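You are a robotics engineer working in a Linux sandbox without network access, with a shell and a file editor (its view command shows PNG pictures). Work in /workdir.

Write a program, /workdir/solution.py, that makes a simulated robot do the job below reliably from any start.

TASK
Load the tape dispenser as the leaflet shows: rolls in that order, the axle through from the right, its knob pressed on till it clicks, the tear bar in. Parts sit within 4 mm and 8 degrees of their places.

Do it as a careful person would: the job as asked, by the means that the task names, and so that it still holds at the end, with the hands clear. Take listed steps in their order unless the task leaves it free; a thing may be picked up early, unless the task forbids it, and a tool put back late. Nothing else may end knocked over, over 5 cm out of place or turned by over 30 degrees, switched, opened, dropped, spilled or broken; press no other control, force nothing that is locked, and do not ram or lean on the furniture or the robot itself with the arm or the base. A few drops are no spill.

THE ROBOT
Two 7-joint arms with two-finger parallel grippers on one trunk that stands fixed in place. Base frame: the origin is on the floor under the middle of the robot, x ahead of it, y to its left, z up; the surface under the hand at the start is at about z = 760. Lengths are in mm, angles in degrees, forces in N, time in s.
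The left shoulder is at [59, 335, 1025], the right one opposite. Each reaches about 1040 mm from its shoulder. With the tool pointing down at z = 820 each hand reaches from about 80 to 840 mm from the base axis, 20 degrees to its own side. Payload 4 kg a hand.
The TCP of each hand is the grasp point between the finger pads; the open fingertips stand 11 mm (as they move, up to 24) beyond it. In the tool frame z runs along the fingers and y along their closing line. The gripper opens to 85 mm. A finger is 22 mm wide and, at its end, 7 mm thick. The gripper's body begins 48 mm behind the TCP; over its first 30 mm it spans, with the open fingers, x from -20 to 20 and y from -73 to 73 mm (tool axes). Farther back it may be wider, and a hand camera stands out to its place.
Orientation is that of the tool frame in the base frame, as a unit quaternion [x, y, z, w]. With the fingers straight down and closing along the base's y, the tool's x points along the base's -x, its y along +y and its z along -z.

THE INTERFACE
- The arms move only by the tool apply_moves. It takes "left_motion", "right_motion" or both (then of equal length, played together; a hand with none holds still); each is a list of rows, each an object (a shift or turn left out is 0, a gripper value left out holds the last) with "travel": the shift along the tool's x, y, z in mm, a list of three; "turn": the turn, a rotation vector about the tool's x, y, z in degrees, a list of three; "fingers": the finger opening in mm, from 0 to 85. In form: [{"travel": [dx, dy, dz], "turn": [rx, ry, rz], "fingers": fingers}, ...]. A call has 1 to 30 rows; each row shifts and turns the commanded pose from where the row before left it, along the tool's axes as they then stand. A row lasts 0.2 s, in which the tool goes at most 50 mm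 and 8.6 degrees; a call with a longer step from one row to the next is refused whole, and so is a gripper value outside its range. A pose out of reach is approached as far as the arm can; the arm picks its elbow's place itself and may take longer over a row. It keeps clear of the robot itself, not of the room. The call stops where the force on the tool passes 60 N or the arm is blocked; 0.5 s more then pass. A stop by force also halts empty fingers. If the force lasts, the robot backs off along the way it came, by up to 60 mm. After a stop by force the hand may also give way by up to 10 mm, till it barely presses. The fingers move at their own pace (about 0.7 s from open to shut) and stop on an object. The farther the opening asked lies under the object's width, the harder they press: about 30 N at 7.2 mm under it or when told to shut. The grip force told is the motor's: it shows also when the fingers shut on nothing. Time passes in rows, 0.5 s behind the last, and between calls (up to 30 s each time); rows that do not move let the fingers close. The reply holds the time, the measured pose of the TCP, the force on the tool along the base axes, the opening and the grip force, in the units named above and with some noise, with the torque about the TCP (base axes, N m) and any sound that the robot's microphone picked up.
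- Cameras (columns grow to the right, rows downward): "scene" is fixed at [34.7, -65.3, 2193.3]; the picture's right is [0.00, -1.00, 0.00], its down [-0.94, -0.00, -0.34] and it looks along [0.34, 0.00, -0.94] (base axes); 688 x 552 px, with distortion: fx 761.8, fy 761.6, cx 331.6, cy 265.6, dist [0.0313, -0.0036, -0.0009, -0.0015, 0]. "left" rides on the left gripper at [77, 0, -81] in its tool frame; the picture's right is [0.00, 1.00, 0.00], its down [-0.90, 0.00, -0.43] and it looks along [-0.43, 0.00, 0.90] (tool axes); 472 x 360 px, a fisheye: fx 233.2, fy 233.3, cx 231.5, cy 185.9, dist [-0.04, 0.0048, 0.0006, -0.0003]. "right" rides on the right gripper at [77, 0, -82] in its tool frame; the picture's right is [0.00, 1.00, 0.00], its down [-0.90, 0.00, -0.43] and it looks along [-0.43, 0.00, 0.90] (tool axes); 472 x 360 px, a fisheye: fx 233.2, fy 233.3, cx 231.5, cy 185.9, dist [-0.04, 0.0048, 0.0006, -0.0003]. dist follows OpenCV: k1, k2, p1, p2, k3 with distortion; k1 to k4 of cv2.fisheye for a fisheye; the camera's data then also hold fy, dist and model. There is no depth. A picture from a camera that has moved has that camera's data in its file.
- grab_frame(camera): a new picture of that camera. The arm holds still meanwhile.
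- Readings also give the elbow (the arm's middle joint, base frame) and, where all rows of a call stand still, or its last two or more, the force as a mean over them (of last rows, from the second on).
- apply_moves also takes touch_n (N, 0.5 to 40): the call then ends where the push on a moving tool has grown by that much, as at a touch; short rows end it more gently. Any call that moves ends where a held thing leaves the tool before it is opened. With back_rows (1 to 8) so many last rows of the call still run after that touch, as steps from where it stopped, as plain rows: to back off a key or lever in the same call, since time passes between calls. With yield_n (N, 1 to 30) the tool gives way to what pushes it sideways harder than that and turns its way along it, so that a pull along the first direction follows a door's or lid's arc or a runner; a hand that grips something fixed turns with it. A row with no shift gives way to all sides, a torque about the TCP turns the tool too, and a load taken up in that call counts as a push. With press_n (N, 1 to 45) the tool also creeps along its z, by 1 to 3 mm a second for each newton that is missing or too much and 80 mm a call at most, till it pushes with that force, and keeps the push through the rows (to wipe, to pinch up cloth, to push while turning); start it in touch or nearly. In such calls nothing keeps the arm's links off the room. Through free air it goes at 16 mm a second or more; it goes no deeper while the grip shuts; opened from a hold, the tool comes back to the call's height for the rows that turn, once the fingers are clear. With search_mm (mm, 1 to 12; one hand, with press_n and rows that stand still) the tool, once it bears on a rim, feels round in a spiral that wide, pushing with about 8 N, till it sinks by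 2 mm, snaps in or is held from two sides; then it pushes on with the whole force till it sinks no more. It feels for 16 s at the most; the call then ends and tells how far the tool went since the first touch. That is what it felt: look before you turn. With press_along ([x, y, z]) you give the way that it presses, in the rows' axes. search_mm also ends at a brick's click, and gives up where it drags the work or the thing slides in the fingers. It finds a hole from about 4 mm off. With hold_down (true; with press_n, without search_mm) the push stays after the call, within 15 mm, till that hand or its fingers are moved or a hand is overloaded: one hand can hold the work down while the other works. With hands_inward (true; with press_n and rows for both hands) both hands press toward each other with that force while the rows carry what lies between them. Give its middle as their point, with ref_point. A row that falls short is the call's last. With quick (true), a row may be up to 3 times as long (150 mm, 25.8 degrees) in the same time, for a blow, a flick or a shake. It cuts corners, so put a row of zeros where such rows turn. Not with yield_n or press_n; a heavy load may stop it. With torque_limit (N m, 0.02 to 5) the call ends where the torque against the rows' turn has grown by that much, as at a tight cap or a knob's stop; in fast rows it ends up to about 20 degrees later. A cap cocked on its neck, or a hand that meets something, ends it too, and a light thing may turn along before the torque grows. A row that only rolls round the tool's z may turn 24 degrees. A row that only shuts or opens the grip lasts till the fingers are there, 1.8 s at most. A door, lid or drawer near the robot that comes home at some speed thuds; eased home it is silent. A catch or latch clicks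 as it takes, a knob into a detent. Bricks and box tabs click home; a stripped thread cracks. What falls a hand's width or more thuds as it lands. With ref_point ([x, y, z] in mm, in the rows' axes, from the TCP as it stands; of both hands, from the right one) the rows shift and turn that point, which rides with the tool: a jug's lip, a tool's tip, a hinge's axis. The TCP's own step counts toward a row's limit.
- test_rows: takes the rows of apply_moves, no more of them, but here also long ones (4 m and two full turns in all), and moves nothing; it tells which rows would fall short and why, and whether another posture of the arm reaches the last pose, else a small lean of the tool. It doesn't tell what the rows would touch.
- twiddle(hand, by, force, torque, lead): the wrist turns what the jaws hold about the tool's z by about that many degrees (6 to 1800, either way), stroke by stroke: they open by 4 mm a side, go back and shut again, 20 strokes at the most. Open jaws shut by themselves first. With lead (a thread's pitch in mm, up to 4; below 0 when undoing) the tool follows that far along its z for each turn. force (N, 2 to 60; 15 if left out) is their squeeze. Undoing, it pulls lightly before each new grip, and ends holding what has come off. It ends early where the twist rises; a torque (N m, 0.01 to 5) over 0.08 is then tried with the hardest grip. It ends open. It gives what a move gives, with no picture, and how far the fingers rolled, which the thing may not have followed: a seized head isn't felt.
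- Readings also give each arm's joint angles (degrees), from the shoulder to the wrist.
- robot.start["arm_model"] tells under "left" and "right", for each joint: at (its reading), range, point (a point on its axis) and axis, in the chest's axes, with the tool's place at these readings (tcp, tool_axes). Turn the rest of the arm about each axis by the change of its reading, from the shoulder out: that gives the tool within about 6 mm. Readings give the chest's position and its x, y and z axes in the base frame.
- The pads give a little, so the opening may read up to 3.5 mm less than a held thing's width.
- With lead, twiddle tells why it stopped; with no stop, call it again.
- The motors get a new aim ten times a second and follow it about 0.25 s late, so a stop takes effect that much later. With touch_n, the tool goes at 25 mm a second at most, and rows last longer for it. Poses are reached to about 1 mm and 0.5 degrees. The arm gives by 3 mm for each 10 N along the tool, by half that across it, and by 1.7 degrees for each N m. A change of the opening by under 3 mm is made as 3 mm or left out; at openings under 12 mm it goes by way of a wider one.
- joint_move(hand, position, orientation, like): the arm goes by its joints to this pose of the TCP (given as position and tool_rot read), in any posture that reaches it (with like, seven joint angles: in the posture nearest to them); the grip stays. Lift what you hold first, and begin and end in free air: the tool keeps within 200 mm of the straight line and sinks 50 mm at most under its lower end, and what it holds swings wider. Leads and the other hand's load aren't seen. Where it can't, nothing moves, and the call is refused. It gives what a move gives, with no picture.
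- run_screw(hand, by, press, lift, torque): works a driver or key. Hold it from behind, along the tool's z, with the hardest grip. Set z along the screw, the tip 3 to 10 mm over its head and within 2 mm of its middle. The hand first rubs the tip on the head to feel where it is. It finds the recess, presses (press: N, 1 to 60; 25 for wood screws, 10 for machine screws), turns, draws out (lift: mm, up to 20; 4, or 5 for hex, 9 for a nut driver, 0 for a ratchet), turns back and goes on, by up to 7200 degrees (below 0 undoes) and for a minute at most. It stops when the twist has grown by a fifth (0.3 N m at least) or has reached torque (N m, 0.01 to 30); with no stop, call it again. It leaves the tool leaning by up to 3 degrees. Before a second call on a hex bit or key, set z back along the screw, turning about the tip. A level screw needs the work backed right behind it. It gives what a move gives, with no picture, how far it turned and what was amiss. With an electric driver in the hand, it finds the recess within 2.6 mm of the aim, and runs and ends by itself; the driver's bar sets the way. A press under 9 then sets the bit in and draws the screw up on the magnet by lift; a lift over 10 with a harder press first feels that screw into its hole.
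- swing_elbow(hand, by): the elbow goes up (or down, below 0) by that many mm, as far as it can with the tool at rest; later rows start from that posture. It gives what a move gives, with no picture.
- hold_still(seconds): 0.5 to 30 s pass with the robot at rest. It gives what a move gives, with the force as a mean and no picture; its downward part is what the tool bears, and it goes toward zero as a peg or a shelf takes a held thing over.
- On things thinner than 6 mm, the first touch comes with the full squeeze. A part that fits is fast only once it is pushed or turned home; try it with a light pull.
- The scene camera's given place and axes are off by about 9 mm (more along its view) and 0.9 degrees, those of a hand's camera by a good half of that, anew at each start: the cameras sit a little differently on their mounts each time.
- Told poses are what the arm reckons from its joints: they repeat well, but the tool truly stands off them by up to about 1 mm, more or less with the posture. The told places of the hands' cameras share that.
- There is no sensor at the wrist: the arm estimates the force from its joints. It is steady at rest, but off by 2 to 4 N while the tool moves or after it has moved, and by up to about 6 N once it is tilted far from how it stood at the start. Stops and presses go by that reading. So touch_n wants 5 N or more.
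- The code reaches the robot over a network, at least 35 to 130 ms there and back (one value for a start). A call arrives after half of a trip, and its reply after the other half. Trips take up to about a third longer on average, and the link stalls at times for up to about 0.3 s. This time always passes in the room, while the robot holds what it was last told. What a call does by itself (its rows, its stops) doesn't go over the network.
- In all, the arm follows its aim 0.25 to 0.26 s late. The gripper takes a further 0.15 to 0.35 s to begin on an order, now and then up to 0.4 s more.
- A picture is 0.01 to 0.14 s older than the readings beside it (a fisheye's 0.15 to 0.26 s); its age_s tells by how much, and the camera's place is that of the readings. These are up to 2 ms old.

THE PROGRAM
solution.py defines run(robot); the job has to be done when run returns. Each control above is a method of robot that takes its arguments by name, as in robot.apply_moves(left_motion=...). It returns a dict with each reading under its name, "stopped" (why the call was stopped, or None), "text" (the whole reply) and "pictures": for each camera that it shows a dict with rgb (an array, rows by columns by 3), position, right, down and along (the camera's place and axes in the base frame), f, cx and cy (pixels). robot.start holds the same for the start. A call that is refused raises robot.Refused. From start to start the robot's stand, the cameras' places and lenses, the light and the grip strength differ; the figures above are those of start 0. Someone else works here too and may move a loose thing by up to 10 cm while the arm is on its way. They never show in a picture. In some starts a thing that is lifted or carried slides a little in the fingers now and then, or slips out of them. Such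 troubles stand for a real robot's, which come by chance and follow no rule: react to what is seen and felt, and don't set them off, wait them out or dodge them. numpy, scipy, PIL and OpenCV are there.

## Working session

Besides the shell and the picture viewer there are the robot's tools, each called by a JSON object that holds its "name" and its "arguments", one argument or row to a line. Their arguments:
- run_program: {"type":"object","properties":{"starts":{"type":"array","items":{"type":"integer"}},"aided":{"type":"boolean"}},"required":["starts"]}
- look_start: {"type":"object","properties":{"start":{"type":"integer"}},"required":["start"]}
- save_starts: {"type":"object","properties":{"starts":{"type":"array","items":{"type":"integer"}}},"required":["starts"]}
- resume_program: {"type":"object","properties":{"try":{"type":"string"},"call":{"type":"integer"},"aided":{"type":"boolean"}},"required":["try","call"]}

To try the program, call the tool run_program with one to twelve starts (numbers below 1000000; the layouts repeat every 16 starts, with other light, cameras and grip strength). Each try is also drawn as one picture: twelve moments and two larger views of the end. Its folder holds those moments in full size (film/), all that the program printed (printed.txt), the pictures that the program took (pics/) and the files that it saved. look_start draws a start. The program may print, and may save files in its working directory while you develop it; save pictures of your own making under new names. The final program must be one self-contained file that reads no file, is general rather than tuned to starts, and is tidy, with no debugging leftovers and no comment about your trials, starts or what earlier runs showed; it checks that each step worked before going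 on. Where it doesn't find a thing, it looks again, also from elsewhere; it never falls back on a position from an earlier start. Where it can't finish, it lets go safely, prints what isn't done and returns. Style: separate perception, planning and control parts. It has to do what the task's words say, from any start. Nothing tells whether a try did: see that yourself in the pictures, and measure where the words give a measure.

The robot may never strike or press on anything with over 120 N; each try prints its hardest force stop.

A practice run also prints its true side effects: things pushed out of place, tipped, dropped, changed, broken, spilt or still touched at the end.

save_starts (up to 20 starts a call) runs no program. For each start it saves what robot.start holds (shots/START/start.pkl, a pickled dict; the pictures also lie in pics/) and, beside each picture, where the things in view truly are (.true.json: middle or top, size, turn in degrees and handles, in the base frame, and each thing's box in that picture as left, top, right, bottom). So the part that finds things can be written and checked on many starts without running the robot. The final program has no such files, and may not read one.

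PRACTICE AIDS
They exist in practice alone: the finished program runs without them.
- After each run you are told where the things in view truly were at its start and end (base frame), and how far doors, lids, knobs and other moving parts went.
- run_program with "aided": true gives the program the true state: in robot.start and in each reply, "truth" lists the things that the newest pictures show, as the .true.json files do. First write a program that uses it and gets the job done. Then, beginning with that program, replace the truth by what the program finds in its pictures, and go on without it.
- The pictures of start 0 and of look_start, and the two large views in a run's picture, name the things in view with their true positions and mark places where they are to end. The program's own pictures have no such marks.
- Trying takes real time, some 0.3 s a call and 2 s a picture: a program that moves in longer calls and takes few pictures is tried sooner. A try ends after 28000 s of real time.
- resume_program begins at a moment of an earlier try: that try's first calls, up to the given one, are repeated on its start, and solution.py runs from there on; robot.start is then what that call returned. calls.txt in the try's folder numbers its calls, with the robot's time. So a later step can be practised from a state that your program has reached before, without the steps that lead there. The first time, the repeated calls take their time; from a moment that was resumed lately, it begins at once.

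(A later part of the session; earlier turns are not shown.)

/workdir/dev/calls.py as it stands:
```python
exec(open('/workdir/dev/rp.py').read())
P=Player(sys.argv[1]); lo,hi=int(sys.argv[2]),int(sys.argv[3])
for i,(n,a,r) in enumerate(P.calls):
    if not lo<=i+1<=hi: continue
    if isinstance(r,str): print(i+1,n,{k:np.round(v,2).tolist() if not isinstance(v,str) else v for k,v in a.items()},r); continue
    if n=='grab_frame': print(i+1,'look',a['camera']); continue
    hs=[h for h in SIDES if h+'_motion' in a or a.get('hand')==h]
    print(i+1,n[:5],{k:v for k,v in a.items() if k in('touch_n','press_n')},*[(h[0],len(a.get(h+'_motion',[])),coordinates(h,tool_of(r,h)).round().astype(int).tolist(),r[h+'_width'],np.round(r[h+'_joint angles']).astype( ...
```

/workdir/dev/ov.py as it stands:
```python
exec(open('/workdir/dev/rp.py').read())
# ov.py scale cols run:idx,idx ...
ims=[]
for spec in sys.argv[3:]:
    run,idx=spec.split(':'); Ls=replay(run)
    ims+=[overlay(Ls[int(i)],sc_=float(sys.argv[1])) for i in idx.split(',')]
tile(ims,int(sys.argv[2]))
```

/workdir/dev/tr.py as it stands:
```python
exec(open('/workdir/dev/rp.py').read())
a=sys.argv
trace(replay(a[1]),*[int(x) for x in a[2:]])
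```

{"name": "run_program", "arguments": {
  "starts": [49,42,44,45,47,48,50,51]
}}

```text
start 49: the program ran to its end; ended at 368 s after 159 calls; force stops 0; side effects: none; picture: runs/029_start49/film.png
truly, at the start (base frame, mm): teal tape roll middle [574.0, 194.0, 794.0], turned 0.0 degrees; yellow tape roll middle [463.0, 98.0, 794.0], turned 0.0 degrees; purple tape roll middle [464.0, 146.0, 794.0], turned 0.0 degrees; red tape roll middle [464.0, 242.0, 794.0], turned 0.0 degrees; green tape roll middle [574.0, 146.0, 794.0], turned 0.0 degrees; orange tape roll middle [464.0, 194.0, 794.0], turned 0.0 degrees; blue tape roll middle [574.0, 242.0, 794.0], turned 0.0 degrees; wooden axle middle [463.0, -340.0, 796.0], turned 0.0 degrees; tear bar middle [450.0, -100.0, 783.0], turned -90.0 degrees; red axle knob middle [464.0, 40.0, 785.0], turned 180.0 degrees; black tape roll middle [464.0, 290.0, 794.0], turned 0.0 degrees; pink tape roll middle [574.0, 290.0, 794.0], turned 0.0 degrees; tape stand middle [557.0, -60.0, 799.0], turned -90.0 degrees; tape project board middle [525.0, -80.0, 776.0], turned -90.0 degrees; tape dispenser leaflet middle [732.0, 300.0, 893.0], turned -90.0 degrees; green marker middle [725.0, -90.0, 789.0], turned -179.0 degrees
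truly, at the end (base frame, mm): teal tape roll middle [574.0, 194.0, 794.0], turned 0.0 degrees; yellow tape roll middle [463.0, 98.0, 794.0], turned 0.0 degrees; purple tape roll middle [464.0, 146.0, 794.0], turned 0.0 degrees; red tape roll middle [464.0, 242.0, 794.0], turned 0.0 degrees; green tape roll middle [574.0, 146.0, 794.0], turned 0.0 degrees; orange tape roll middle [464.0, 194.0, 794.0], turned 0.0 degrees; blue tape roll middle [574.0, 242.0, 794.0], turned 0.0 degrees; wooden axle middle [463.0, -340.0, 796.0], turned 0.0 degrees; tear bar middle [511.0, -67.0, 783.0], turned -90.0 degrees; red axle knob middle [464.0, 40.0, 785.0], turned 180.0 degrees; black tape roll middle [464.0, 290.0, 794.0], turned 0.0 degrees; pink tape roll middle [574.0, 290.0, 794.0], turned 0.0 degrees; tape dispenser leaflet middle [732.0, 300.0, 893.0], turned -90.0 degrees
the tear bar: DROPPED at row 3
the tear bar: the tear bar is not found
the tear bar: the fingers have missed the tear bar
the tear bar: the fingers have missed the tear bar
the tear bar: the fingers have missed the tear bar
the tear bar: the fingers have missed the tear bar
the tear bar: the fingers have missed the tear bar
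the tear bar: the fingers have missed the tear bar
the tear bar: the fingers have missed the tear bar
the tear bar: the fingers have missed the tear bar
Not done: the tear bar, the spare rolls

start 42: the program ran to its end; ended at 143 s after 67 calls; force stops 0; side effects: none; picture: runs/029_start42/film.png
truly, at the start (base frame, mm): teal tape roll middle [724.0, 194.0, 794.0], turned 0.0 degrees; yellow tape roll middle [613.0, 98.0, 794.0], turned 0.0 degrees; purple tape roll middle [614.0, 146.0, 794.0], turned 0.0 degrees; red tape roll middle [614.0, 242.0, 794.0], turned 0.0 degrees; green tape roll middle [724.0, 146.0, 794.0], turned 0.0 degrees; orange tape roll middle [614.0, 194.0, 794.0], turned 0.0 degrees; blue tape roll middle [724.0, 242.0, 794.0], turned 0.0 degrees; wooden axle middle [613.0, -341.0, 796.0], turned 0.0 degrees; tear bar middle [600.0, -100.0, 783.0], turned -90.0 degrees; red axle knob middle [614.0, 40.0, 785.0], turned 180.0 degrees; black tape roll middle [614.0, 290.0, 794.0], turned 0.0 degrees; pink tape roll middle [724.0, 290.0, 794.0], turned 0.0 degrees; tape project board middle [675.0, -80.0, 776.0], turned -90.0 degrees; tape stand middle [707.0, -60.0, 799.0], turned -90.0 degrees; tape dispenser leaflet middle [882.0, 300.0, 893.0], turned -90.0 degrees
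truly, at the end (base frame, mm): teal tape roll middle [724.0, 194.0, 794.0], turned 0.0 degrees; yellow tape roll middle [613.0, 98.0, 794.0], turned 0.0 degrees; purple tape roll middle [613.0, 146.0, 794.0], turned 0.0 degrees; red tape roll middle [614.0, 242.0, 794.0], turned 0.0 degrees; green tape roll middle [723.0, 146.0, 794.0], turned 0.0 degrees; orange tape roll middle [614.0, 194.0, 794.0], turned 0.0 degrees; blue tape roll middle [724.0, 242.0, 794.0], turned 0.0 degrees; wooden axle middle [613.0, -341.0, 796.0], turned 0.0 degrees; tear bar middle [674.0, -59.0, 811.0], turned -90.0 degrees; red axle knob middle [614.0, 40.0, 785.0], turned 180.0 degrees; black tape roll middle [614.0, 290.0, 794.0], turned 0.0 degrees; pink tape roll middle [724.0, 290.0, 794.0], turned 0.0 degrees
the tear bar: DROPPED at row 2
The dispenser is loaded.

start 44: the program ran to its end; ended at 139 s after 61 calls; force stops 0; side effects: none; picture: runs/029_start44/film.png
truly, at the start (base frame, mm): teal tape roll middle [623.0, 94.0, 794.0], turned 0.0 degrees; yellow tape roll middle [513.0, -2.0, 794.0], turned 0.0 degrees; purple tape roll middle [513.0, 46.0, 794.0], turned 0.0 degrees; red tape roll middle [513.0, 142.0, 794.0], turned 0.0 degrees; green tape roll middle [623.0, 46.0, 794.0], turned 0.0 degrees; orange tape roll middle [513.0, 94.0, 794.0], turned 0.0 degrees; blue tape roll middle [623.0, 142.0, 794.0], turned 0.0 degrees; wooden axle middle [513.0, -440.0, 796.0], turned 0.0 degrees; tear bar middle [500.0, -200.0, 783.0], turned -90.0 degrees; red axle knob middle [514.0, -60.0, 785.0], turned 180.0 degrees; black tape roll middle [513.0, 190.0, 794.0], turned 0.0 degrees; pink tape roll middle [623.0, 190.0, 794.0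], turned 0.0 degrees; tape dispenser leaflet middle [782.0, 200.0, 893.0], turned -90.0 degrees; tape stand middle [607.0, -160.0, 799.0], turned -90.0 degrees; tape project board middle [575.0, -180.0, 776.0], turned -90.0 degrees
truly, at the end (base frame, mm): teal tape roll middle [623.0, 94.0, 794.0], turned 0.0 degrees; yellow tape roll middle [513.0, -2.0, 794.0], turned 0.0 degrees; purple tape roll middle [513.0, 46.0, 794.0], turned 0.0 degrees; red tape roll middle [513.0, 142.0, 794.0], turned 0.0 degrees; green tape roll middle [623.0, 46.0, 794.0], turned 0.0 degrees; orange tape roll middle [513.0, 94.0, 794.0], turned 0.0 degrees; blue tape roll middle [623.0, 142.0, 794.0], turned 0.0 degrees; wooden axle middle [513.0, -440.0, 796.0], turned 0.0 degrees; tear bar middle [574.0, -159.0, 811.0], turned -90.0 degrees; red axle knob middle [514.0, -60.0, 785.0], turned 180.0 degrees; black tape roll middle [513.0, 190.0, 794.0], turned 0.0 degrees
the tear bar: DROPPED at row 2
The dispenser is loaded.

start 45: the program ran to its end; ended at 146 s after 68 calls; force stops 0; side effects: none; picture: runs/029_start45/film.png
truly, at the start (base frame, mm): teal tape roll middle [724.0, 194.0, 794.0], turned 0.0 degrees; yellow tape roll middle [613.0, 98.0, 794.0], turned 0.0 degrees; purple tape roll middle [614.0, 146.0, 794.0], turned 0.0 degrees; red tape roll middle [614.0, 242.0, 794.0], turned 0.0 degrees; green tape roll middle [724.0, 146.0, 794.0], turned 0.0 degrees; orange tape roll middle [614.0, 194.0, 794.0], turned 0.0 degrees; blue tape roll middle [724.0, 242.0, 794.0], turned 0.0 degrees; wooden axle middle [613.0, -341.0, 796.0], turned 0.0 degrees; tear bar middle [600.0, -100.0, 783.0], turned -90.0 degrees; red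 axle knob middle [614.0, 40.0, 785.0], turned 180.0 degrees; black tape roll middle [614.0, 290.0, 794.0], turned 0.0 degrees; pink tape roll middle [724.0, 290.0, 794.0], turned 0.0 degrees; tape project board middle [675.0, -80.0, 776.0], turned -90.0 degrees; tape stand middle [707.0, -60.0, 799.0], turned -90.0 degrees
truly, at the end (base frame, mm): teal tape roll middle [724.0, 194.0, 794.0], turned 0.0 degrees; yellow tape roll middle [613.0, 98.0, 794.0], turned 0.0 degrees; purple tape roll middle [614.0, 146.0, 794.0], turned 0.0 degrees; red tape roll middle [614.0, 242.0, 794.0], turned 0.0 degrees; green tape roll middle [724.0, 146.0, 794.0], turned 0.0 degrees; orange tape roll middle [614.0, 194.0, 794.0], turned 0.0 degrees; blue tape roll middle [724.0, 242.0, 794.0], turned 0.0 degrees; wooden axle middle [613.0, -341.0, 796.0], turned 0.0 degrees; tear bar middle [674.0, -60.0, 811.0], turned -90.0 degrees; red axle knob middle [614.0, 40.0, 785.0], turned 180.0 degrees; black tape roll middle [614.0, 290.0, 794.0], turned 0.0 degrees; pink tape roll middle [724.0, 290.0, 794.0], turned 0.0 degrees
the tear bar: DROPPED at row 1
The dispenser is loaded.

start 47: the program ran to its end; ended at 303 s after 137 calls; force stops 0; side effects: none; picture: runs/029_start47/film.png
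truly, at the start (base frame, mm): teal tape roll middle [723.0, 94.0, 794.0], turned 0.0 degrees; yellow tape roll middle [613.0, -2.0, 794.0], turned 0.0 degrees; purple tape roll middle [613.0, 46.0, 794.0], turned 0.0 degrees; red tape roll middle [614.0, 142.0, 794.0], turned 0.0 degrees; green tape roll middle [723.0, 46.0, 794.0], turned 0.0 degrees; orange tape roll middle [613.0, 94.0, 794.0], turned 0.0 degrees; blue tape roll middle [724.0, 142.0, 794.0], turned 0.0 degrees; wooden axle middle [613.0, -441.0, 796.0], turned 0.0 degrees; tear bar middle [600.0, -200.0, 783.0], turned -90.0 degrees; red axle knob middle [614.0, -60.0, 785.0], turned 180.0 degrees; black tape roll middle [614.0, 190.0, 794.0], turned 0.0 degrees; tape project board middle [675.0, -180.0, 776.0], turned -90.0 degrees; tape stand middle [707.0, -160.0, 799.0], turned -90.0 degrees; pink tape roll middle [724.0, 190.0, 794.0], turned 0.0 degrees
truly, at the end (base frame, mm): teal tape roll middle [741.0, 92.0, 794.0], turned 179.0 degrees; yellow tape roll middle [629.0, -1.0, 794.0], turned 179.0 degrees; purple tape roll middle [629.0, 47.0, 794.0], turned 178.0 degrees; red tape roll middle [629.0, 143.0, 794.0], turned -1.0 degrees; green tape roll middle [737.0, 44.0, 794.0], turned -1.0 degrees; orange tape roll middle [631.0, 95.0, 794.0], turned 179.0 degrees; blue tape roll middle [742.0, 140.0, 794.0], turned 179.0 degrees; wooden axle middle [616.0, -440.0, 796.0], turned -1.0 degrees; tear bar middle [660.0, -12.0, 773.0], turned 89.0 degrees; red axle knob middle [624.0, -59.0, 785.0], turned 179.0 degrees
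the tear bar: DROPPED at row 1
the tear bar: the tear bar is not where it was
the tear bar: the left arm does not reach
the tear bar: stopped in row 8 (right hand): the held thing left the tool; the commanded pose is now the measured one
the tear bar: the fingers have missed the tear bar
the tear bar: the fingers have missed the tear bar
the tear bar: the fingers have missed the tear bar
the tear bar: the fingers have missed the tear bar
the tear bar: the fingers have missed the tear bar
the tear bar: the tear bar is not where it was
Not done: the tear bar, the spare rolls

start 48: the program ran to its end; ended at 184 s after 91 calls; force stops 0; side effects: none; picture: runs/029_start48/film.png
truly, at the start (base frame, mm): teal tape roll middle [624.0, 144.0, 794.0], turned 0.0 degrees; yellow tape roll middle [513.0, 48.0, 794.0], turned 0.0 degrees; purple tape roll middle [513.0, 96.0, 794.0], turned 0.0 degrees; red tape roll middle [514.0, 192.0, 794.0], turned 0.0 degrees; green tape roll middle [623.0, 96.0, 794.0], turned 0.0 degrees; orange tape roll middle [514.0, 144.0, 794.0], turned 0.0 degrees; blue tape roll middle [624.0, 192.0, 794.0], turned 0.0 degrees; wooden axle middle [513.0, -391.0, 796.0], turned 0.0 degrees; tear bar middle [500.0, -150.0, 783.0], turned -90.0 degrees; red axle knob middle [514.0, -10.0, 785.0], turned 180.0 degrees; black tape roll middle [514.0, 240.0, 794.0], turned 0.0 degrees; pink tape roll middle [624.0, 240.0, 794.0], turned 0.0 degrees; tape dispenser leaflet middle [782.0, 250.0, 893.0], turned -90.0 degrees; tape project board middle [575.0, -130.0, 776.0], turned -90.0 degrees; tape stand middle [607.0, -110.0, 799.0], turned -90.0 degrees
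truly, at the end (base frame, mm): teal tape roll middle [624.0, 144.0, 794.0], turned 0.0 degrees; yellow tape roll middle [513.0, 48.0, 794.0], turned 0.0 degrees; purple tape roll middle [513.0, 96.0, 794.0], turned 0.0 degrees; red tape roll middle [514.0, 192.0, 794.0], turned 0.0 degrees; green tape roll middle [623.0, 96.0, 794.0], turned 0.0 degrees; orange tape roll middle [514.0, 144.0, 794.0], turned 0.0 degrees; blue tape roll middle [624.0, 192.0, 794.0], turned 0.0 degrees; wooden axle middle [513.0, -391.0, 796.0], turned 0.0 degrees; tear bar middle [574.0, -110.0, 811.0], turned -90.0 degrees; red axle knob middle [514.0, -10.0, 785.0], turned 180.0 degrees; black tape roll middle [514.0, 240.0, 794.0], turned 0.0 degrees; pink tape roll middle [624.0, 240.0, 794.0], turned 0.0 degrees
the tear bar: DROPPED at row 3
the tear bar: the fingers have missed the tear bar
the tear bar: the fingers have missed the tear bar
the tear bar: the fingers have missed the tear bar
the tear bar: the fingers have missed the tear bar
the tear bar: the fingers have missed the tear bar
The dispenser is loaded.

start 50: the program ran to its end; ended at 149 s after 66 calls; force stops 0; side effects: none; picture: runs/029_start50/film.png
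truly, at the start (base frame, mm): teal tape roll middle [723.0, 44.0, 794.0], turned 0.0 degrees; yellow tape roll middle [613.0, -52.0, 794.0], turned 0.0 degrees; purple tape roll middle [613.0, -4.0, 794.0], turned 0.0 degrees; red tape roll middle [613.0, 92.0, 794.0], turned 0.0 degrees; green tape roll middle [723.0, -4.0, 794.0], turned 0.0 degrees; orange tape roll middle [613.0, 44.0, 794.0], turned 0.0 degrees; blue tape roll middle [723.0, 92.0, 794.0], turned 0.0 degrees; wooden axle middle [613.0, -491.0, 796.0], turned 0.0 degrees; tear bar middle [600.0, -250.0, 783.0], turned -90.0 degrees; red axle knob middle [614.0, -110.0, 785.0], turned 180.0 degrees; tape project board middle [675.0, -230.0, 776.0], turned -90.0 degrees; tape stand middle [707.0, -210.0, 799.0], turned -90.0 degrees; black tape roll middle [614.0, 140.0, 794.0], turned 0.0 degrees
truly, at the end (base frame, mm): teal tape roll middle [723.0, 44.0, 794.0], turned 0.0 degrees; yellow tape roll middle [613.0, -52.0, 794.0], turned 0.0 degrees; purple tape roll middle [613.0, -4.0, 794.0], turned 0.0 degrees; red tape roll middle [613.0, 92.0, 794.0], turned 0.0 degrees; green tape roll middle [723.0, -4.0, 794.0], turned 0.0 degrees; orange tape roll middle [613.0, 44.0, 794.0], turned 0.0 degrees; blue tape roll middle [723.0, 92.0, 794.0], turned 0.0 degrees; wooden axle middle [613.0, -491.0, 796.0], turned 0.0 degrees; tear bar middle [674.0, -209.0, 811.0], turned -90.0 degrees; red axle knob middle [614.0, -110.0, 785.0], turned 180.0 degrees
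the tear bar: DROPPED at row 1
The dispenser is loaded.

start 51: the program ran to its end; ended at 167 s after 75 calls; force stops 0; side effects: none; picture: runs/029_start51/film.png
truly, at the start (base frame, mm): teal tape roll middle [623.0, 94.0, 794.0], turned 0.0 degrees; yellow tape roll middle [513.0, -2.0, 794.0], turned 0.0 degrees; purple tape roll middle [513.0, 46.0, 794.0], turned 0.0 degrees; red tape roll middle [514.0, 142.0, 794.0], turned 0.0 degrees; green tape roll middle [623.0, 46.0, 794.0], turned 0.0 degrees; orange tape roll middle [513.0, 94.0, 794.0], turned 0.0 degrees; blue tape roll middle [624.0, 142.0, 794.0], turned 0.0 degrees; wooden axle middle [513.0, -441.0, 796.0], turned 0.0 degrees; tear bar middle [500.0, -200.0, 783.0], turned -90.0 degrees; red axle knob middle [514.0, -60.0, 785.0], turned 180.0 degrees; black tape roll middle [514.0, 190.0, 794.0], turned 0.0 degrees; pink tape roll middle [624.0, 190.0, 794.0], turned 0.0 degrees; tape stand middle [607.0, -160.0, 799.0], turned -90.0 degrees; tape project board middle [575.0, -180.0, 776.0], turned -90.0 degrees; tape dispenser leaflet middle [782.0, 200.0, 893.0], turned -90.0 degrees; cap of the green marker middle [776.0, -241.0, 790.0], turned -179.0 degrees
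truly, at the end (base frame, mm): teal tape roll middle [624.0, 94.0, 794.0], turned 0.0 degrees; yellow tape roll middle [513.0, -2.0, 794.0], turned 0.0 degrees; purple tape roll middle [514.0, 46.0, 794.0], turned 0.0 degrees; red tape roll middle [514.0, 142.0, 794.0], turned 0.0 degrees; green tape roll middle [624.0, 46.0, 794.0], turned 0.0 degrees; orange tape roll middle [514.0, 94.0, 794.0], turned 0.0 degrees; blue tape roll middle [624.0, 142.0, 794.0], turned 0.0 degrees; wooden axle middle [513.0, -441.0, 796.0], turned 0.0 degrees; tear bar middle [575.0, -159.0, 811.0], turned -90.0 degrees; red axle knob middle [514.0, -60.0, 785.0], turned 180.0 degrees; black tape roll middle [514.0, 190.0, 794.0], turned 0.0 degrees
the tear bar: DROPPED at row 2
The dispenser is loaded.
```

```bash
cd /workdir && python3 dev/calls.py 029_start49 28 110 | cut -c1-170 | grep -v grab | head -70
```

```text
28 apply {} ('r', 5, [438, -402, 921, 0, -20, 0, 180], 85.2, [4, 9, 21, 129, -21, 25, 34]) 
29 look right
30 apply {} ('r', 4, [420, -540, 1000, 0, 0, 0, 180], 85.2, [-12, 18, 25, 96, -8, 68, 39]) 
31 apply {} ('l', 11, [576, 201, 893, 0, -45, 0, 180], 85.2, [46, 30, 31, 129, -8, -18, -16]) 
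32 look left
33 apply {} ('l', 17, [450, -100, 862, 0, 0, 0, 270], 24.0, [74, 56, 58, 73, -46, 75, -108]) 
34 look left
35 apply {} ('l', 1, [451, -100, 848, 0, 0, 0, 270], 24.0, [75, 57, 58, 74, -48, 74, -107]) 
36 apply {'touch_n': 8} ('l', 8, [450, -101, 807, 0, 0, 0, 270], 24.0, [74, 60, 56, 76, -50, 70, -105]) 
37 apply {} ('l', 1, [450, -101, 808, 0, 0, 0, 270], 4.0, [74, 60, 56, 76, -50, 70, -105]) 
38 apply {} ('l', 11, [525, -59, 863, 0, 0, 0, 268], 0.0, [64, 58, 57, 66, -46, 78, -101]) 
39 apply {} ('l', 14, [418, 539, 1000, 0, 0, 0, 268], 0.0, [15, 27, 68, 97, -26, 74, -31]) 
40 apply {} ('r', 13, [440, -61, 921, 0, -20, 0, 180], 85.2, [50, 20, 8, 111, 18, 36, -57]) 
41 look right
42 apply {} ('r', 4, [439, -143, 920, 0, -20, 0, 180], 85.2, [42, 14, 9, 120, 18, 29, -48]) 
43 look right
44 apply {} ('r', 9, [421, -539, 1000, 0, 0, 0, 180], 85.2, [-13, 18, 23, 95, -7, 69, 37]) 
45 apply {} ('l', 13, [437, 116, 934, 0, -20, 0, 180], 0.0, [44, 15, 8, 116, 18, 34, -51]) 
46 look left
47 apply {} ('l', 9, [420, 540, 1000, 0, 0, 0, 180], 0.0, [-12, 18, 25, 95, -8, 69, 39]) 
48 apply {} ('r', 8, [438, -272, 920, 0, -20, 0, 180], 85.2, [27, 9, 17, 128, 2, 24, -12]) 
49 look right
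50 apply {} ('r', 6, [420, -538, 1000, 0, 0, 0, 180], 85.2, [-10, 18, 27, 96, -8, 68, 39]) 
51 apply {} ('l', 9, [437, 246, 934, 0, -20, 0, 180], 0.0, [34, 8, 19, 127, 7, 27, -21]) 
52 look left
53 apply {} ('l', 7, [421, 540, 999, 0, 0, 0, 180], 0.0, [-12, 18, 25, 95, -8, 69, 39]) 
54 apply {} ('r', 6, [438, -402, 920, 0, -20, 0, 180], 85.2, [0, 9, 17, 128, -20, 25, 33]) 
55 look right
56 apply {} ('r', 10, [563, -61, 920, 0, -20, 0, 180], 85.2, [48, 32, 21, 93, -1, 40, -31]) 
57 look right
58 apply {} ('r', 10, [514, -38, 930, 0, 0, 0, 110], 85.2, [54, 40, 39, 78, -26, 71, -83]) 
59 look right
60 apply {} ('r', 13, [448, -62, 904, 0, -30, 0, 180], 85.2, [75, 24, 35, 120, 23, 20, -65]) 
61 look right
62 apply {} ('r', 13, [518, -82, 930, 0, 0, 0, 250], 85.2, [23, 35, -9, 80, 6, 66, 37]) 
63 look right
64 apply {} ('r', 10, [564, -143, 920, 0, -20, 0, 180], 85.2, [49, 29, 34, 102, -15, 35, -10]) 
65 look right
66 apply {} ('r', 9, [423, -540, 1001, 0, 0, 0, 180], 85.2, [-1, 20, 40, 95, -13, 70, 44]) 
67 apply {} ('l', 12, [563, 117, 934, 0, -20, 0, 180], 0.0, [40, 27, 17, 98, 1, 38, -26]) 
68 look left
69 apply {} ('l', 10, [420, 539, 1000, 0, 0, 0, 180], 0.0, [-12, 18, 25, 95, -8, 69, 38]) 
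70 apply {} ('r', 9, [564, -273, 920, 0, -20, 0, 180], 85.2, [32, 25, 33, 108, -23, 33, 14]) 
71 look right
72 apply {} ('r', 7, [421, -540, 1000, 0, 0, 0, 180], 85.2, [0, 20, 41, 95, -14, 70, 45]) 
73 apply {} ('l', 9, [563, 246, 934, 0, -20, 0, 180], 0.0, [24, 22, 16, 106, -5, 34, -6]) 
74 look left
75 apply {} ('l', 7, [420, 539, 999, 0, 0, 0, 180], 0.0, [-13, 18, 24, 96, -8, 68, 38]) 
76 apply {} ('r', 7, [562, -403, 921, 0, -20, 0, 180], 85.2, [12, 24, 31, 108, -31, 34, 38]) 
77 look right
78 apply {} ('r', 12, [513, -41, 932, 0, 0, 0, 110], 85.2, [61, 44, 54, 78, -36, 76, -76]) 
79 look right
80 apply {} ('r', 13, [450, -66, 905, 0, -30, 0, 180], 85.2, [82, 26, 46, 120, 5, 18, -47]) 
81 look right
82 apply {} ('r', 13, [518, -86, 931, 0, 0, 0, 250], 85.2, [30, 34, 3, 82, -2, 65, 44]) 
83 look right
84 apply {} ('r', 10, [440, -61, 910, 0, -20, 0, 180], 85.2, [83, 28, 54, 113, -20, 34, -20]) 
85 look right
86 apply {} ('r', 4, [439, -142, 910, 0, -20, 0, 180], 85.2, [76, 21, 54, 122, -18, 28, -13]) 
87 look right
88 apply {} ('r', 9, [422, -539, 1000, 0, 0, 0, 180], 85.2, [9, 23, 57, 96, -21, 72, 52]) 
89 apply {} ('l', 11, [438, 116, 923, 0, -20, 0, 180], 0.0, [46, 16, 9, 118, 18, 32, -51]) 
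90 look left
91 apply {} ('l', 9, [418, 540, 1002, 0, 0, 0, 180], 0.0, [-14, 18, 22, 95, -7, 69, 38]) 
92 apply {} ('r', 8, [440, -271, 911, 0, -20, 0, 180], 85.2, [56, 13, 52, 131, -22, 22, 13]) 
93 look right
94 apply {} ('r', 6, [419, -540, 1001, 0, 0, 0, 180], 85.2, [10, 23, 57, 96, -20, 72, 52]) 
95 apply {} ('l', 9, [438, 246, 925, 0, -20, 0, 180], 0.0, [34, 9, 19, 127, 5, 25, -20]) 
96 look left
97 apply {} ('l', 7, [421, 540, 1001, 0, 0, 0, 180], 0.0, [-8, 18, 29, 96, -9, 68, 40]) 
```

```bash
cd /workdir && python3 dev/tr.py 029_start49 13 50 | cut -c1-220
```

```text
13 #34 88s l aim_at<pick<pick<fetch<insert_bar | tear bar 0.73 [-0.9, -0.8, -0.1] | #36 8  l:d[0.1, 0.1, -0.2] F[2, -1, 0] | "the tear bar: DROPPED at row 3"
14 #41 104s r view_board<recover<pick<pick<fetch<insert_bar | knob 0.77 [0.3, 0.9, 0.3, -0.3, -0.1, 1.5] | roll4 0.74 [0.1, -0.8, 0.3, -6.9, -0.2, -2.2] | tear bar 0.10 [519, -60, 821] | tear bar 0.26 [421, -175, 779]
15 #43 110s r view_board<recover<pick<pick<fetch<insert_bar | knob 0.77 [0.1, 0.2, -0.2, 0.3, -0.1, 1.2] | tear bar 0.29 [519, -52, 820] | tear bar 0.33 [465, -66, 774]
16 #46 121s l view_board<recover<pick<pick<fetch<insert_bar | knob 0.76 [0.2, 3.0, -1.2, -0.4, 0.0, 0.7] | roll0 0.75 [-0.1, 0.8, -0.3, 0.7, 0.0, 0.2] | roll1 0.86 [-0.1, -0.2, -0.3, 0.1, -0.0, 0.1] | roll2 0.77 [0.1, -0
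17 #49 131s r view_board<recover<pick<pick<fetch<insert_bar | axle 0.78 [0.2, -0.3, -1.7, -0.2, -0.0, 0.0] | tear bar 0.13 [432, -206, 774] | tear bar 0.31 [465, -70, 774]
18 #52 140s l view_board<recover<pick<pick<fetch<insert_bar | roll0 0.90 [-0.5, 0.4, -0.1, -0.5, -0.0, -0.2] | roll1 0.79 [0.3, -0.3, -0.6, 0.7, -0.0, -0.9] | roll2 0.79 [-0.1, 0.5, -0.0, 0.7, -0.0, -0.1] | roll3 0.76 [0
19 #55 148s r view_board<recover<pick<pick<fetch<insert_bar | axle 0.80 [0.7, -0.6, -1.2, -0.6, 0.0, 0.4] | tear bar 0.18 [434, -172, 774] | tear bar 0.42 [415, -180, 804]
20 #57 154s r view_board<recover<pick<pick<fetch<insert_bar | tear bar 0.82 [524, -60, 810] | tear bar 0.17 [634, 113, 781]
21 #59 160s r examine<recover<pick<pick<fetch<insert_bar | 
22 #61 164s r examine<recover<pick<pick<fetch<insert_bar | 
23 #63 167s r examine<recover<pick<pick<fetch<insert_bar | tear bar 0.40 [-6.7, 0.5, 11.2, 1.6, -0.0, 0.0] | tear bar 0.38 [-5.8, -0.5, 18.3, -9.0, 0.0, 1.5]
24 #65 171s r view_board<recover<pick<pick<fetch<insert_bar | tear bar 0.58 [524, -63, 811] | tear bar 0.57 [510, -85, 778]
25 #68 181s l view_board<recover<pick<pick<fetch<insert_bar | roll3 0.81 [0.9, 0.2, -1.0, 0.0, -0.0, -0.3] | roll5 0.71 [0.8, 0.1, -1.3, -0.0, 0.0, 2.2] | roll7 0.83 [2.1, -0.1, -0.4, -1.0, 0.0, 0.4] | roll8 0.48 [1.6, 0
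26 #71 191s r view_board<recover<pick<pick<fetch<insert_bar | tear bar 0.18 [550, -249, 774] | tear bar 0.21 [702, -265, 783]
27 #74 200s l view_board<recover<pick<pick<fetch<insert_bar | roll3 0.76 [1.3, 0.3, -1.2, 1.2, -0.0, -0.0] | roll7 0.78 [3.0, -0.0, 1.1, 0.4, -0.0, -0.3] | roll8 0.61 [1.3, 0.1, -1.1, -0.6, 0.1, -0.8] | tear bar 0.09 [62
28 #77 208s r view_board<recover<pick<pick<fetch<insert_bar | tear bar 0.19 [550, -252, 774] | tear bar 0.19 [550, -252, 774]
29 #79 214s r examine<recover<pick<pick<fetch<insert_bar | 
30 #81 217s r examine<recover<pick<pick<fetch<insert_bar | 
31 #83 221s r examine<recover<pick<pick<fetch<insert_bar | tear bar 0.39 [-7.1, 4.1, 7.8, -0.2, 0.0, 0.1] | tear bar 0.37 [-5.9, 3.7, 18.6, 7.4, 0.0, -0.8] | "the tear bar: the tear bar is not found"
32 #85 224s r view_board<recover<pick<pick<fetch<insert_bar | knob 0.78 [-0.1, 1.0, 0.2, 0.3, -0.1, 1.5] | roll4 0.76 [-0.2, -0.7, 0.0, -6.3, -0.1, -0.6] | tear bar 0.17 [430, -155, 774] | tear bar 0.32 [419, -57, 771]
33 #87 229s r view_board<recover<pick<pick<fetch<insert_bar | knob 0.77 [-0.2, -0.0, -0.6, 0.9, -0.0, 0.5] | tear bar 0.33 [519, -52, 820] | tear bar 0.36 [408, -322, 786]
34 #90 240s l view_board<recover<pick<pick<fetch<insert_bar | knob 0.73 [0.1, 2.9, -1.2, -0.4, 0.0, 0.6] | roll0 0.73 [-0.3, 0.3, -0.4, -0.2, 0.0, 0.6] | roll1 0.85 [-0.3, -0.3, -0.5, -0.4, 0.0, -0.1] | roll2 0.82 [-0.1,
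35 #93 250s r view_board<recover<pick<pick<fetch<insert_bar | axle 0.75 [1.3, 0.2, -1.4, -0.2, 0.0, 0.1] | tear bar 0.13 [432, -399, 774] | tear bar 0.22 [420, -98, 778]
36 #96 258s l view_board<recover<pick<pick<fetch<insert_bar | roll0 0.92 [-0.0, 0.4, -0.8, -0.8, -0.0, -0.1] | roll1 0.80 [0.7, -0.2, 0.1, 1.0, -0.0, -1.0] | roll2 0.80 [0.4, 0.3, -0.2, 1.0, -0.0, -0.3] | roll3 0.71 [1.3
37 #99 266s r view_board<recover<pick<pick<fetch<insert_bar | axle 0.78 [0.2, -0.7, -1.5, -0.4, 0.0, 0.2] | tear bar 0.14 [429, -185, 774] | tear bar 0.25 [423, -232, 786]
38 #101 274s r view_board<recover<pick<pick<fetch<insert_bar | tear bar 0.75 [524, -60, 809] | tear bar 0.22 [646, 125, 778] | #103 right  
39 #104 282s r examine<recover<pick<pick<fetch<insert_bar | 
40 #106 286s r examine<recover<pick<pick<fetch<insert_bar | 
41 #108 289s r examine<recover<pick<pick<fetch<insert_bar | tear bar 0.43 [-7.5, 0.8, 6.8, -1.1, 0.0, 0.4] | tear bar 0.39 [-6.1, 2.9, 17.9, -8.3, 0.0, 1.5]
42 #110 291s r aim_at<pick<pick<fetch<insert_bar | tear bar 0.68 [-4.0, 0.0, -0.1] | #112 8  r:d[-0.4, -0.2, -0.8] F[1, 0, 0] | "the tear bar: the fingers have missed the tear bar"
43 #116 299s r aim_at<pick<pick<fetch<insert_bar | tear bar 0.66 [-0.4, 0.5, 0.1] | #118 8  r:d[0.0, 0.3, -0.4] F[1, 0, 0] | "the tear bar: the fingers have missed the tear bar"
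44 #123 313s l aim_at<pick<pick<fetch<insert_bar | tear bar 0.63 [-1.0, 0.0, -0.2] | #125 8  l:d[-0.0, 0.3, -0.4] F[0, 0, 1] | "the tear bar: the fingers have missed the tear bar"
45 #129 321s l aim_at<pick<pick<fetch<insert_bar | tear bar 0.66 [0.2, 0.5, 0.2] | #131 8  l:d[-0.1, -0.1, 0.1] F[1, 0, 1] | "the tear bar: the fingers have missed the tear bar"
46 #135 329s l aim_at<pick<pick<fetch<insert_bar | tear bar 0.63 [-0.2, 0.0, -0.0] | #137 8  l:d[-0.1, -0.7, -0.0] F[2, -2, 1] | "the tear bar: the fingers have missed the tear bar"
47 #141 337s l aim_at<pick<pick<fetch<insert_bar | tear bar 0.64 [-0.1, 0.5, -0.1] | #143 8  l:d[0.2, 0.2, -0.3] F[0, -2, 0] | "the tear bar: the fingers have missed the tear bar"
48 #148 351s r aim_at<pick<pick<fetch<insert_bar | tear bar 0.68 [0.5, -0.0, 0.1] | #150 8  r:d[-0.6, 0.0, 0.1] F[1, -1, 1] | "the tear bar: the fingers have missed the tear bar"
49 #154 359s r aim_at<pick<pick<fetch<insert_bar | tear bar 0.68 [0.3, -0.0, 0.1] | #156 8  r:d[-1.0, -0.1, -0.3] F[1, 0, 1] | "the tear bar: the fingers have missed the tear bar" | "Not done: the tear bar, the spare rol
```

```bash
cd /workdir && python3 dev/ov.py 1.2 3 029_start49:20,21,22,23,24,42
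```

```text
(no output)
```

View /workdir/view/a.png

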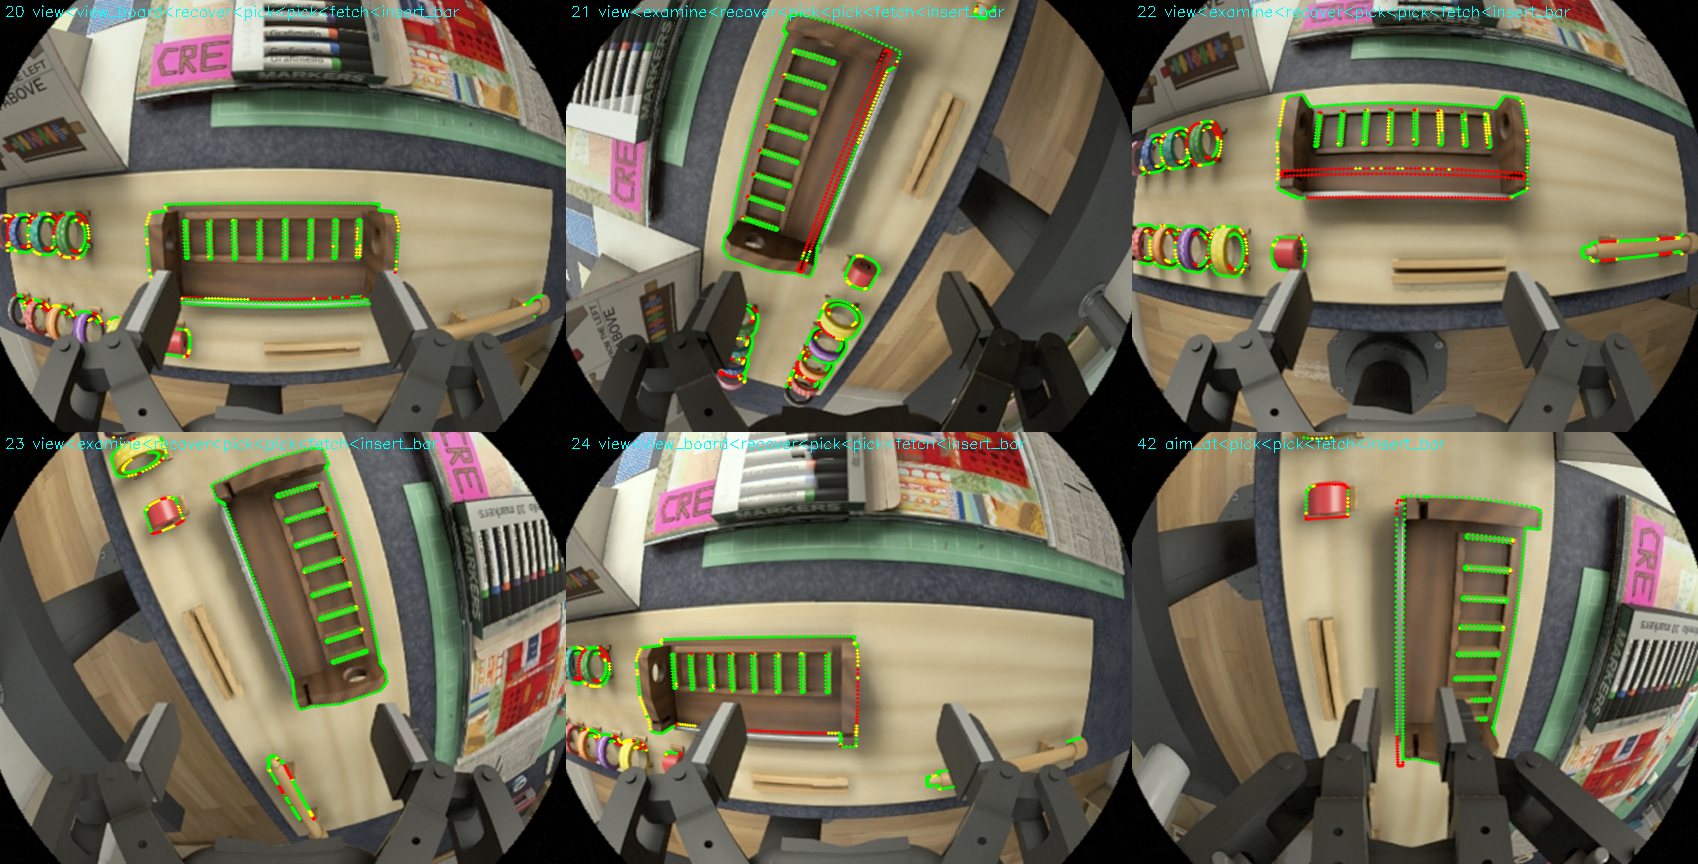

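```bash
cd /workdir && python3 dev/tr.py 029_start47 13 60 | sed 's/<pick<pick<fetch<insert_bar//; s/| \(roll[0-9]\|knob\|axle\) [0-9.]* \[[^]]*\] //g' | cut -c1-260; python3 dev/tr.py 029_start48 13 60 | sed 's/<pick<pick<fetch<insert_bar//; s/| \(roll[0-9]\|knob\|axle\) [0-9.]* \[[^]]*\] //g' | cut -c1-220
```

```text
13 #35 88s r aim_at | tear bar 0.82 [-1.2, -0.7, 0.0] | #37 8  r:d[-0.1, -0.6, -0.4] F[0, -3, 0] | "the tear bar: DROPPED at row 1"
14 #41 98s r view_board<recover | tear bar 0.63 [618, -200, 773] | tear bar 0.63 [618, -200, 773]
15 #43 104s r view_board<recover | tear bar 0.60 [618, -200, 773] | tear bar 0.60 [618, -200, 773]
16 #45 110s r view_board<recover | tear bar 0.74 [618, -201, 774] | tear bar 0.62 [618, -201, 773]
17 #47 117s r examine<recover | 
18 #49 120s r examine<recover | 
19 #51 123s r examine<recover | tear bar 0.58 [3.4, -0.9, 2.7, -0.0, -3.0, -0.3] | tear bar 0.57 [3.5, -0.9, 2.8, -0.0, -2.9, -0.3]
20 #53 126s r aim_at | tear bar 0.47 [-2.5, 1.5, -0.0] | "the tear bar: the tear bar is not where it was"
21 #55 129s r view_board<recover | tear bar 0.56 [617, -200, 773] | tear bar 0.56 [617, -199, 773]
22 #57 134s r view_board<recover | tear bar 0.60 [618, -201, 773] | tear bar 0.59 [618, -201, 773]
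23 #59 140s r view_board<recover | tear bar 0.67 [618, -197, 773] | tear bar 0.67 [618, -197, 773] | #61 right  
24 #62 149s r examine<recover | 
25 #64 153s r examine<recover | 
26 #66 156s r examine<recover | tear bar 0.49 [-3.7, -1.6, 0.4] | tear bar 0.62 [617, -201, 775]
27 #68 159s r aim_at | tear bar 0.59 [-3.0, -0.1, 0.1] | #70 8  r:d[-0.2, -0.2, -0.1] F[-1, 0, 0]
28 #73 167s r look_at_held<hand_over<fetch<insert_bar | tear bar 0.41 [-6.7, -6.8, 1.6] | #81 left   | "the tear bar: the left arm does not reach" | #85 left   | #87 6  l:d[0.5, -1.1, 1.9] F[1, 0, 3]
29 #91 214s r aim_at | tear bar 0.81 [0.7, -2.1, -0.5] | #93 8  r:d[-0.3, 0.4, -0.9] F[0, -2, -1] | #95  stopped in row 8 (right hand): the held thing left the tool; r:d[-1.4, 31.7, 31.4] F[-1, 0, 0] | "ng left the tool; the commanded pose is now the measured 
30 #97 223s r view_board<recover | tear bar 0.76 [650, -11, 773] | tear bar 0.76 [650, -11, 773]
31 #99 230s r examine<recover | 
32 #101 233s r examine<recover | 
33 #103 236s r examine<recover | tear bar 0.74 [-0.8, -1.0, -0.1] | tear bar 0.74 [649, -12, 773]
34 #106 245s l aim_at | tear bar 0.67 [-1.3, 0.8, 0.3] | #108 8  l:d[0.1, -0.8, 2.4] F[1, 2, 4] | "the tear bar: the fingers have missed the tear bar"
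35 #112 257s l aim_at | tear bar 0.76 [1.3, 0.2, 2.6] | #114 8  l:d[0.5, -0.1, 3.1] F[1, 1, 5] | "the tear bar: the fingers have missed the tear bar"
36 #118 268s l aim_at | tear bar 0.62 [-0.9, 0.2, -0.1] | #120 8  l:d[0.1, -0.1, 3.2] F[0, 2, 4] | "the tear bar: the fingers have missed the tear bar"
37 #124 279s l aim_at | tear bar 0.72 [1.3, -0.1, 0.1] | #126 8  l:d[1.0, -0.0, 3.2] F[2, -1, 4] | "the tear bar: the fingers have missed the tear bar"
38 #130 291s l aim_at | tear bar 0.68 [-1.8, 0.2, 0.0] | #132 8  l:d[-0.2, 0.1, 0.8] F[-2, 0, 2] | "the tear bar: the fingers have missed the tear bar"
39 #136 300s l aim_at | tear bar 0.23 [1.5, -3.7, -2.7] | "the tear bar: the tear bar is not where it was" | "Not done: the tear bar, the spare rolls"
13 #35 89s l read_order | panel 0.85 [721, 123, 815]
14 #37 93s l aim_at | tear bar 0.82 [-0.9, -1.4, 0.2] | #39 8  l:d[-0.7, 0.6, -0.8] F[1, -1, 2] | "the tear bar: DROPPED at row 3"
15 #44 109s r view_board<recover | tear bar 0.23 [540, -116, 774] | tear bar 0.76 [549, -121, 781]
16 #46 115s r examine<recover | 
17 #48 118s r examine<recover | 
18 #50 122s r examine<recover | tear bar 0.74 [-0.6, -1.5, 1.7, 2.9, -0.0, 0.4] | tear bar 0.75 [-0.6, -1.5, 1.7, 2.9, -0.0, 0.4]
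19 #52 125s r aim_at | tear bar 0.86 [-0.3, -0.5, 0.1] | #54 8 stopped in row 8 (right hand): the force on the tool changed r:d[0.6, 0.4, 3.6] F[0, 1, 2] | "the tear bar: the fingers have missed the tear bar"
20 #57 132s r aim_at | tear bar 0.85 [0.2, 0.2, -0.0] | #59 8 stopped in row 9 (right hand): the force on the tool changed r:d[0.7, -0.6, 3.5] F[0, -1, 3] | "the tear bar: the fingers have missed the tear bar"
21 #62 138s r aim_at | tear bar 0.83 [-0.4, -0.2, -0.1] | #64 8  r:d[0.9, -0.3, 3.5] F[-1, -2, 8] | "the tear bar: the fingers have missed the tear bar"
22 #67 145s r aim_at | tear bar 0.83 [0.2, 0.1, 0.1] | #69 8  r:d[1.0, -0.4, 3.3] F[0, -2, 8] | "the tear bar: the fingers have missed the tear bar"
23 #72 151s r aim_at | tear bar 0.85 [0.1, 0.0, 0.0] | #74 8  r:d[0.7, -0.6, 3.4] F[0, -1, 8] | "the tear bar: the fingers have missed the tear bar"
24 #78 164s l aim_at | tear bar 0.86 [-0.3, -0.5, 0.2] | #80 8  l:d[0.3, 0.1, 1.5] F[-2, 2, 4]
25 #83 171s l look_at_held<hover<insert_bar | tear bar 0.79 [0.1, 0.7, 0.2] | stand 0.77 [-0.0, 0.3, 0.0] | #84 7  l:d[0.3, 0.8, 0.0] F[0, 0, 0]
26 #86 175s l astray<confirm<insert_bar | stand 0.83 [-0.1, 0.2, -0.1] | tear bar 0.90 [0.1, -0.6, -0.0]
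27 #88 179s l restore_spares | roll8 0.71 [0.7, 0.8, -1.4, -0.7, -0.0, 0.2]
28 #90 181s l restore_spares | "The dispenser is loaded."
```

```bash
cd /workdir && python3 dev/calls.py 029_start47 69 116 | cut -c1-200; python3 dev/ov.py 1.2 3 029_start47:28,29,31,34,35,38
```

```text
69 apply {} ('r', 1, [617, -126, 836, 0, 0, 0, 270], 32.8, [3, 55, -37, 68, 32, 66, 50]) 
70 apply {'touch_n': 8} ('r', 8, [617, -126, 795, 0, 0, 0, 270], 32.8, [4, 58, -35, 70, 33, 62, 48]) 
71 apply {} ('r', 1, [616, -126, 796, 0, 0, 0, 270], 23.6, [4, 58, -35, 70, 33, 62, 48]) 
72 apply {} ('r', 18, [596, -16, 936, 45, 0, 0, 360], 23.6, [-23, 73, -86, 80, 43, 54, 134]) 
73 look right
74 apply {} ('r', 3, [596, -16, 936, 45, 0, 0, 360], 23.6, [-23, 73, -86, 80, 43, 53, 134]) 
75 apply {} ('l', 15, [675, 67, 986, -45, 0, 0, 180], 36.4, [-4, 51, -20, 58, -32, 69, 3]) 
76 apply {} ('l', 6, [674, 16, 937, -46, 0, 0, 180], 7.2, [0, 54, -20, 61, -33, 61, 4]) 
77 apply {} ('r', 5, [596, -65, 985, 45, 0, 0, 360], 33.2, [-28, 70, -90, 78, 39, 60, 136]) 
78 apply {} ('r', 15, [421, -538, 1001, 0, 0, 0, 270], 33.2, [-71, 29, -62, 93, 26, 73, 95]) 
79 apply {} ('l', 18, [621, -116, 884, 0, 0, 0, 270], 4.0, [39, 75, 38, 2, -38, 103, -128]) 
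80 apply {} ('l', 4, [528, -41, 1003, 0, 0, 0, 270], 4.0, [55, 45, 41, 53, -28, 90, -113]) 
81 joint {} ('l', 0, [588, -89, 960, 0, 0, 0, 270], 4.0, [42, 59, 15, 26, -13, 96, -125]) 
82 apply {} ('l', 6, [622, -116, 882, 0, 0, 0, 270], 4.0, [38, 76, 14, 2, -15, 102, -128]) 
83 apply {} ('l', 10, [624, 90, 863, 0, 0, 0, 270], 4.0, [29, 50, 14, 63, -12, 68, -105]) 
84 apply {} ('l', 4, [571, 133, 1000, -1, 0, 0, 269], 4.0, [29, 34, 16, 68, -10, 78, -104]) 
85 joint {} ('l', 0, [672, 48, 960, 0, 0, 0, 270], 4.0, [28, 59, 15, 27, -13, 95, -111]) 
86 apply {} ('l', 5, [675, 48, 842, 0, 0, 0, 269], 4.0, [29, 62, 15, 41, -13, 78, -109]) 
87 apply {'touch_n': 6} ('l', 7, [676, 46, 809, 0, 0, 0, 270], 4.0, [29, 64, 14, 43, -14, 74, -109]) 
88 apply {} ('l', 4, [676, 47, 863, 0, 0, 0, 270], 16.0, [29, 61, 15, 40, -13, 80, -109]) 
89 apply {} ('l', 13, [420, 539, 999, 0, 0, 0, 270], 16.0, [-13, 18, 24, 96, -8, 68, -52]) 
90 apply {} ('r', 17, [675, 27, 860, 15, 0, 0, 270], 24.4, [12, 67, -46, 40, 30, 74, 52]) 
91 look right
92 apply {} ('r', 1, [675, 29, 844, 15, 0, 0, 269], 24.4, [12, 68, -45, 42, 30, 71, 51]) 
93 apply {'touch_n': 8} ('r', 9, [676, 39, 805, 15, 0, 0, 269], 24.4, [13, 71, -44, 43, 31, 68, 51]) 
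94 apply {} ('r', 1, [675, 39, 805, 15, 0, 0, 269], 4.0, [13, 71, -44, 43, 31, 68, 51]) 
95 apply {} ('r', 11, [673, -133, 890, 15, 0, 0, 270], 0.0, [-8, 60, -50, 57, 29, 71, 60]) stopped in row 8 (right hand): the held thing left the tool; the commanded pose is now the measured one
96 apply {} ('r', 12, [586, -127, 917, 0, -20, 0, 180], 0.0, [38, 30, 18, 96, -2, 36, -22]) 
97 look right
98 apply {} ('r', 10, [644, 0, 893, 3, -5, 0, 110], 0.0, [43, 55, 35, 52, -30, 74, -84]) 
99 look right
100 apply {} ('r', 12, [584, -13, 868, 0, -30, 0, 180], 0.0, [51, 39, 17, 96, 21, 24, -58]) 
101 look right
102 apply {} ('r', 12, [651, -33, 893, 1, -3, 0, 250], 0.0, [18, 56, -25, 48, 21, 76, 33]) 
103 look right
104 apply {} ('r', 12, [419, -540, 997, 0, 0, 0, 250], 0.0, [-52, 20, -28, 94, 10, 68, 91]) 
105 apply {} ('l', 15, [650, 68, 850, 0, 0, 0, 267], 32.8, [30, 56, 15, 53, -12, 72, -105]) 
106 look left
107 apply {} ('l', 1, [650, 65, 836, 0, 0, 0, 268], 32.8, [30, 57, 15, 53, -13, 71, -106]) 
108 apply {'touch_n': 8} ('l', 8, [651, 64, 798, 0, 0, 0, 268], 33.2, [30, 60, 14, 55, -14, 67, -105]) 
109 apply {} ('l', 1, [651, 64, 797, 0, 0, 0, 268], 0.0, [30, 60, 14, 56, -14, 66, -105]) 
110 apply {} ('l', 4, [651, 65, 850, 0, 0, 0, 268], 32.8, [30, 56, 15, 53, -13, 72, -106]) 
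111 apply {} ('l', 16, [651, 64, 850, 0, 0, 0, 88], 32.8, [9, 63, -44, 51, 39, 78, 49]) 
112 look left
113 apply {} ('l', 1, [647, 66, 835, 0, 0, 0, 91], 32.8, [9, 63, -44, 54, 39, 76, 46]) 
114 apply {'touch_n': 8} ('l', 8, [647, 66, 798, 0, 0, 0, 90], 33.2, [9, 65, -42, 56, 40, 71, 45]) 
115 apply {} ('l', 1, [647, 67, 797, 0, 0, 0, 91], 0.0, [9, 65, -42, 56, 40, 71, 45]) 
116 apply {} ('l', 4, [647, 67, 850, 0, 0, 0, 90], 32.8, [9, 62, -43, 53, 38, 77, 47]) 
```

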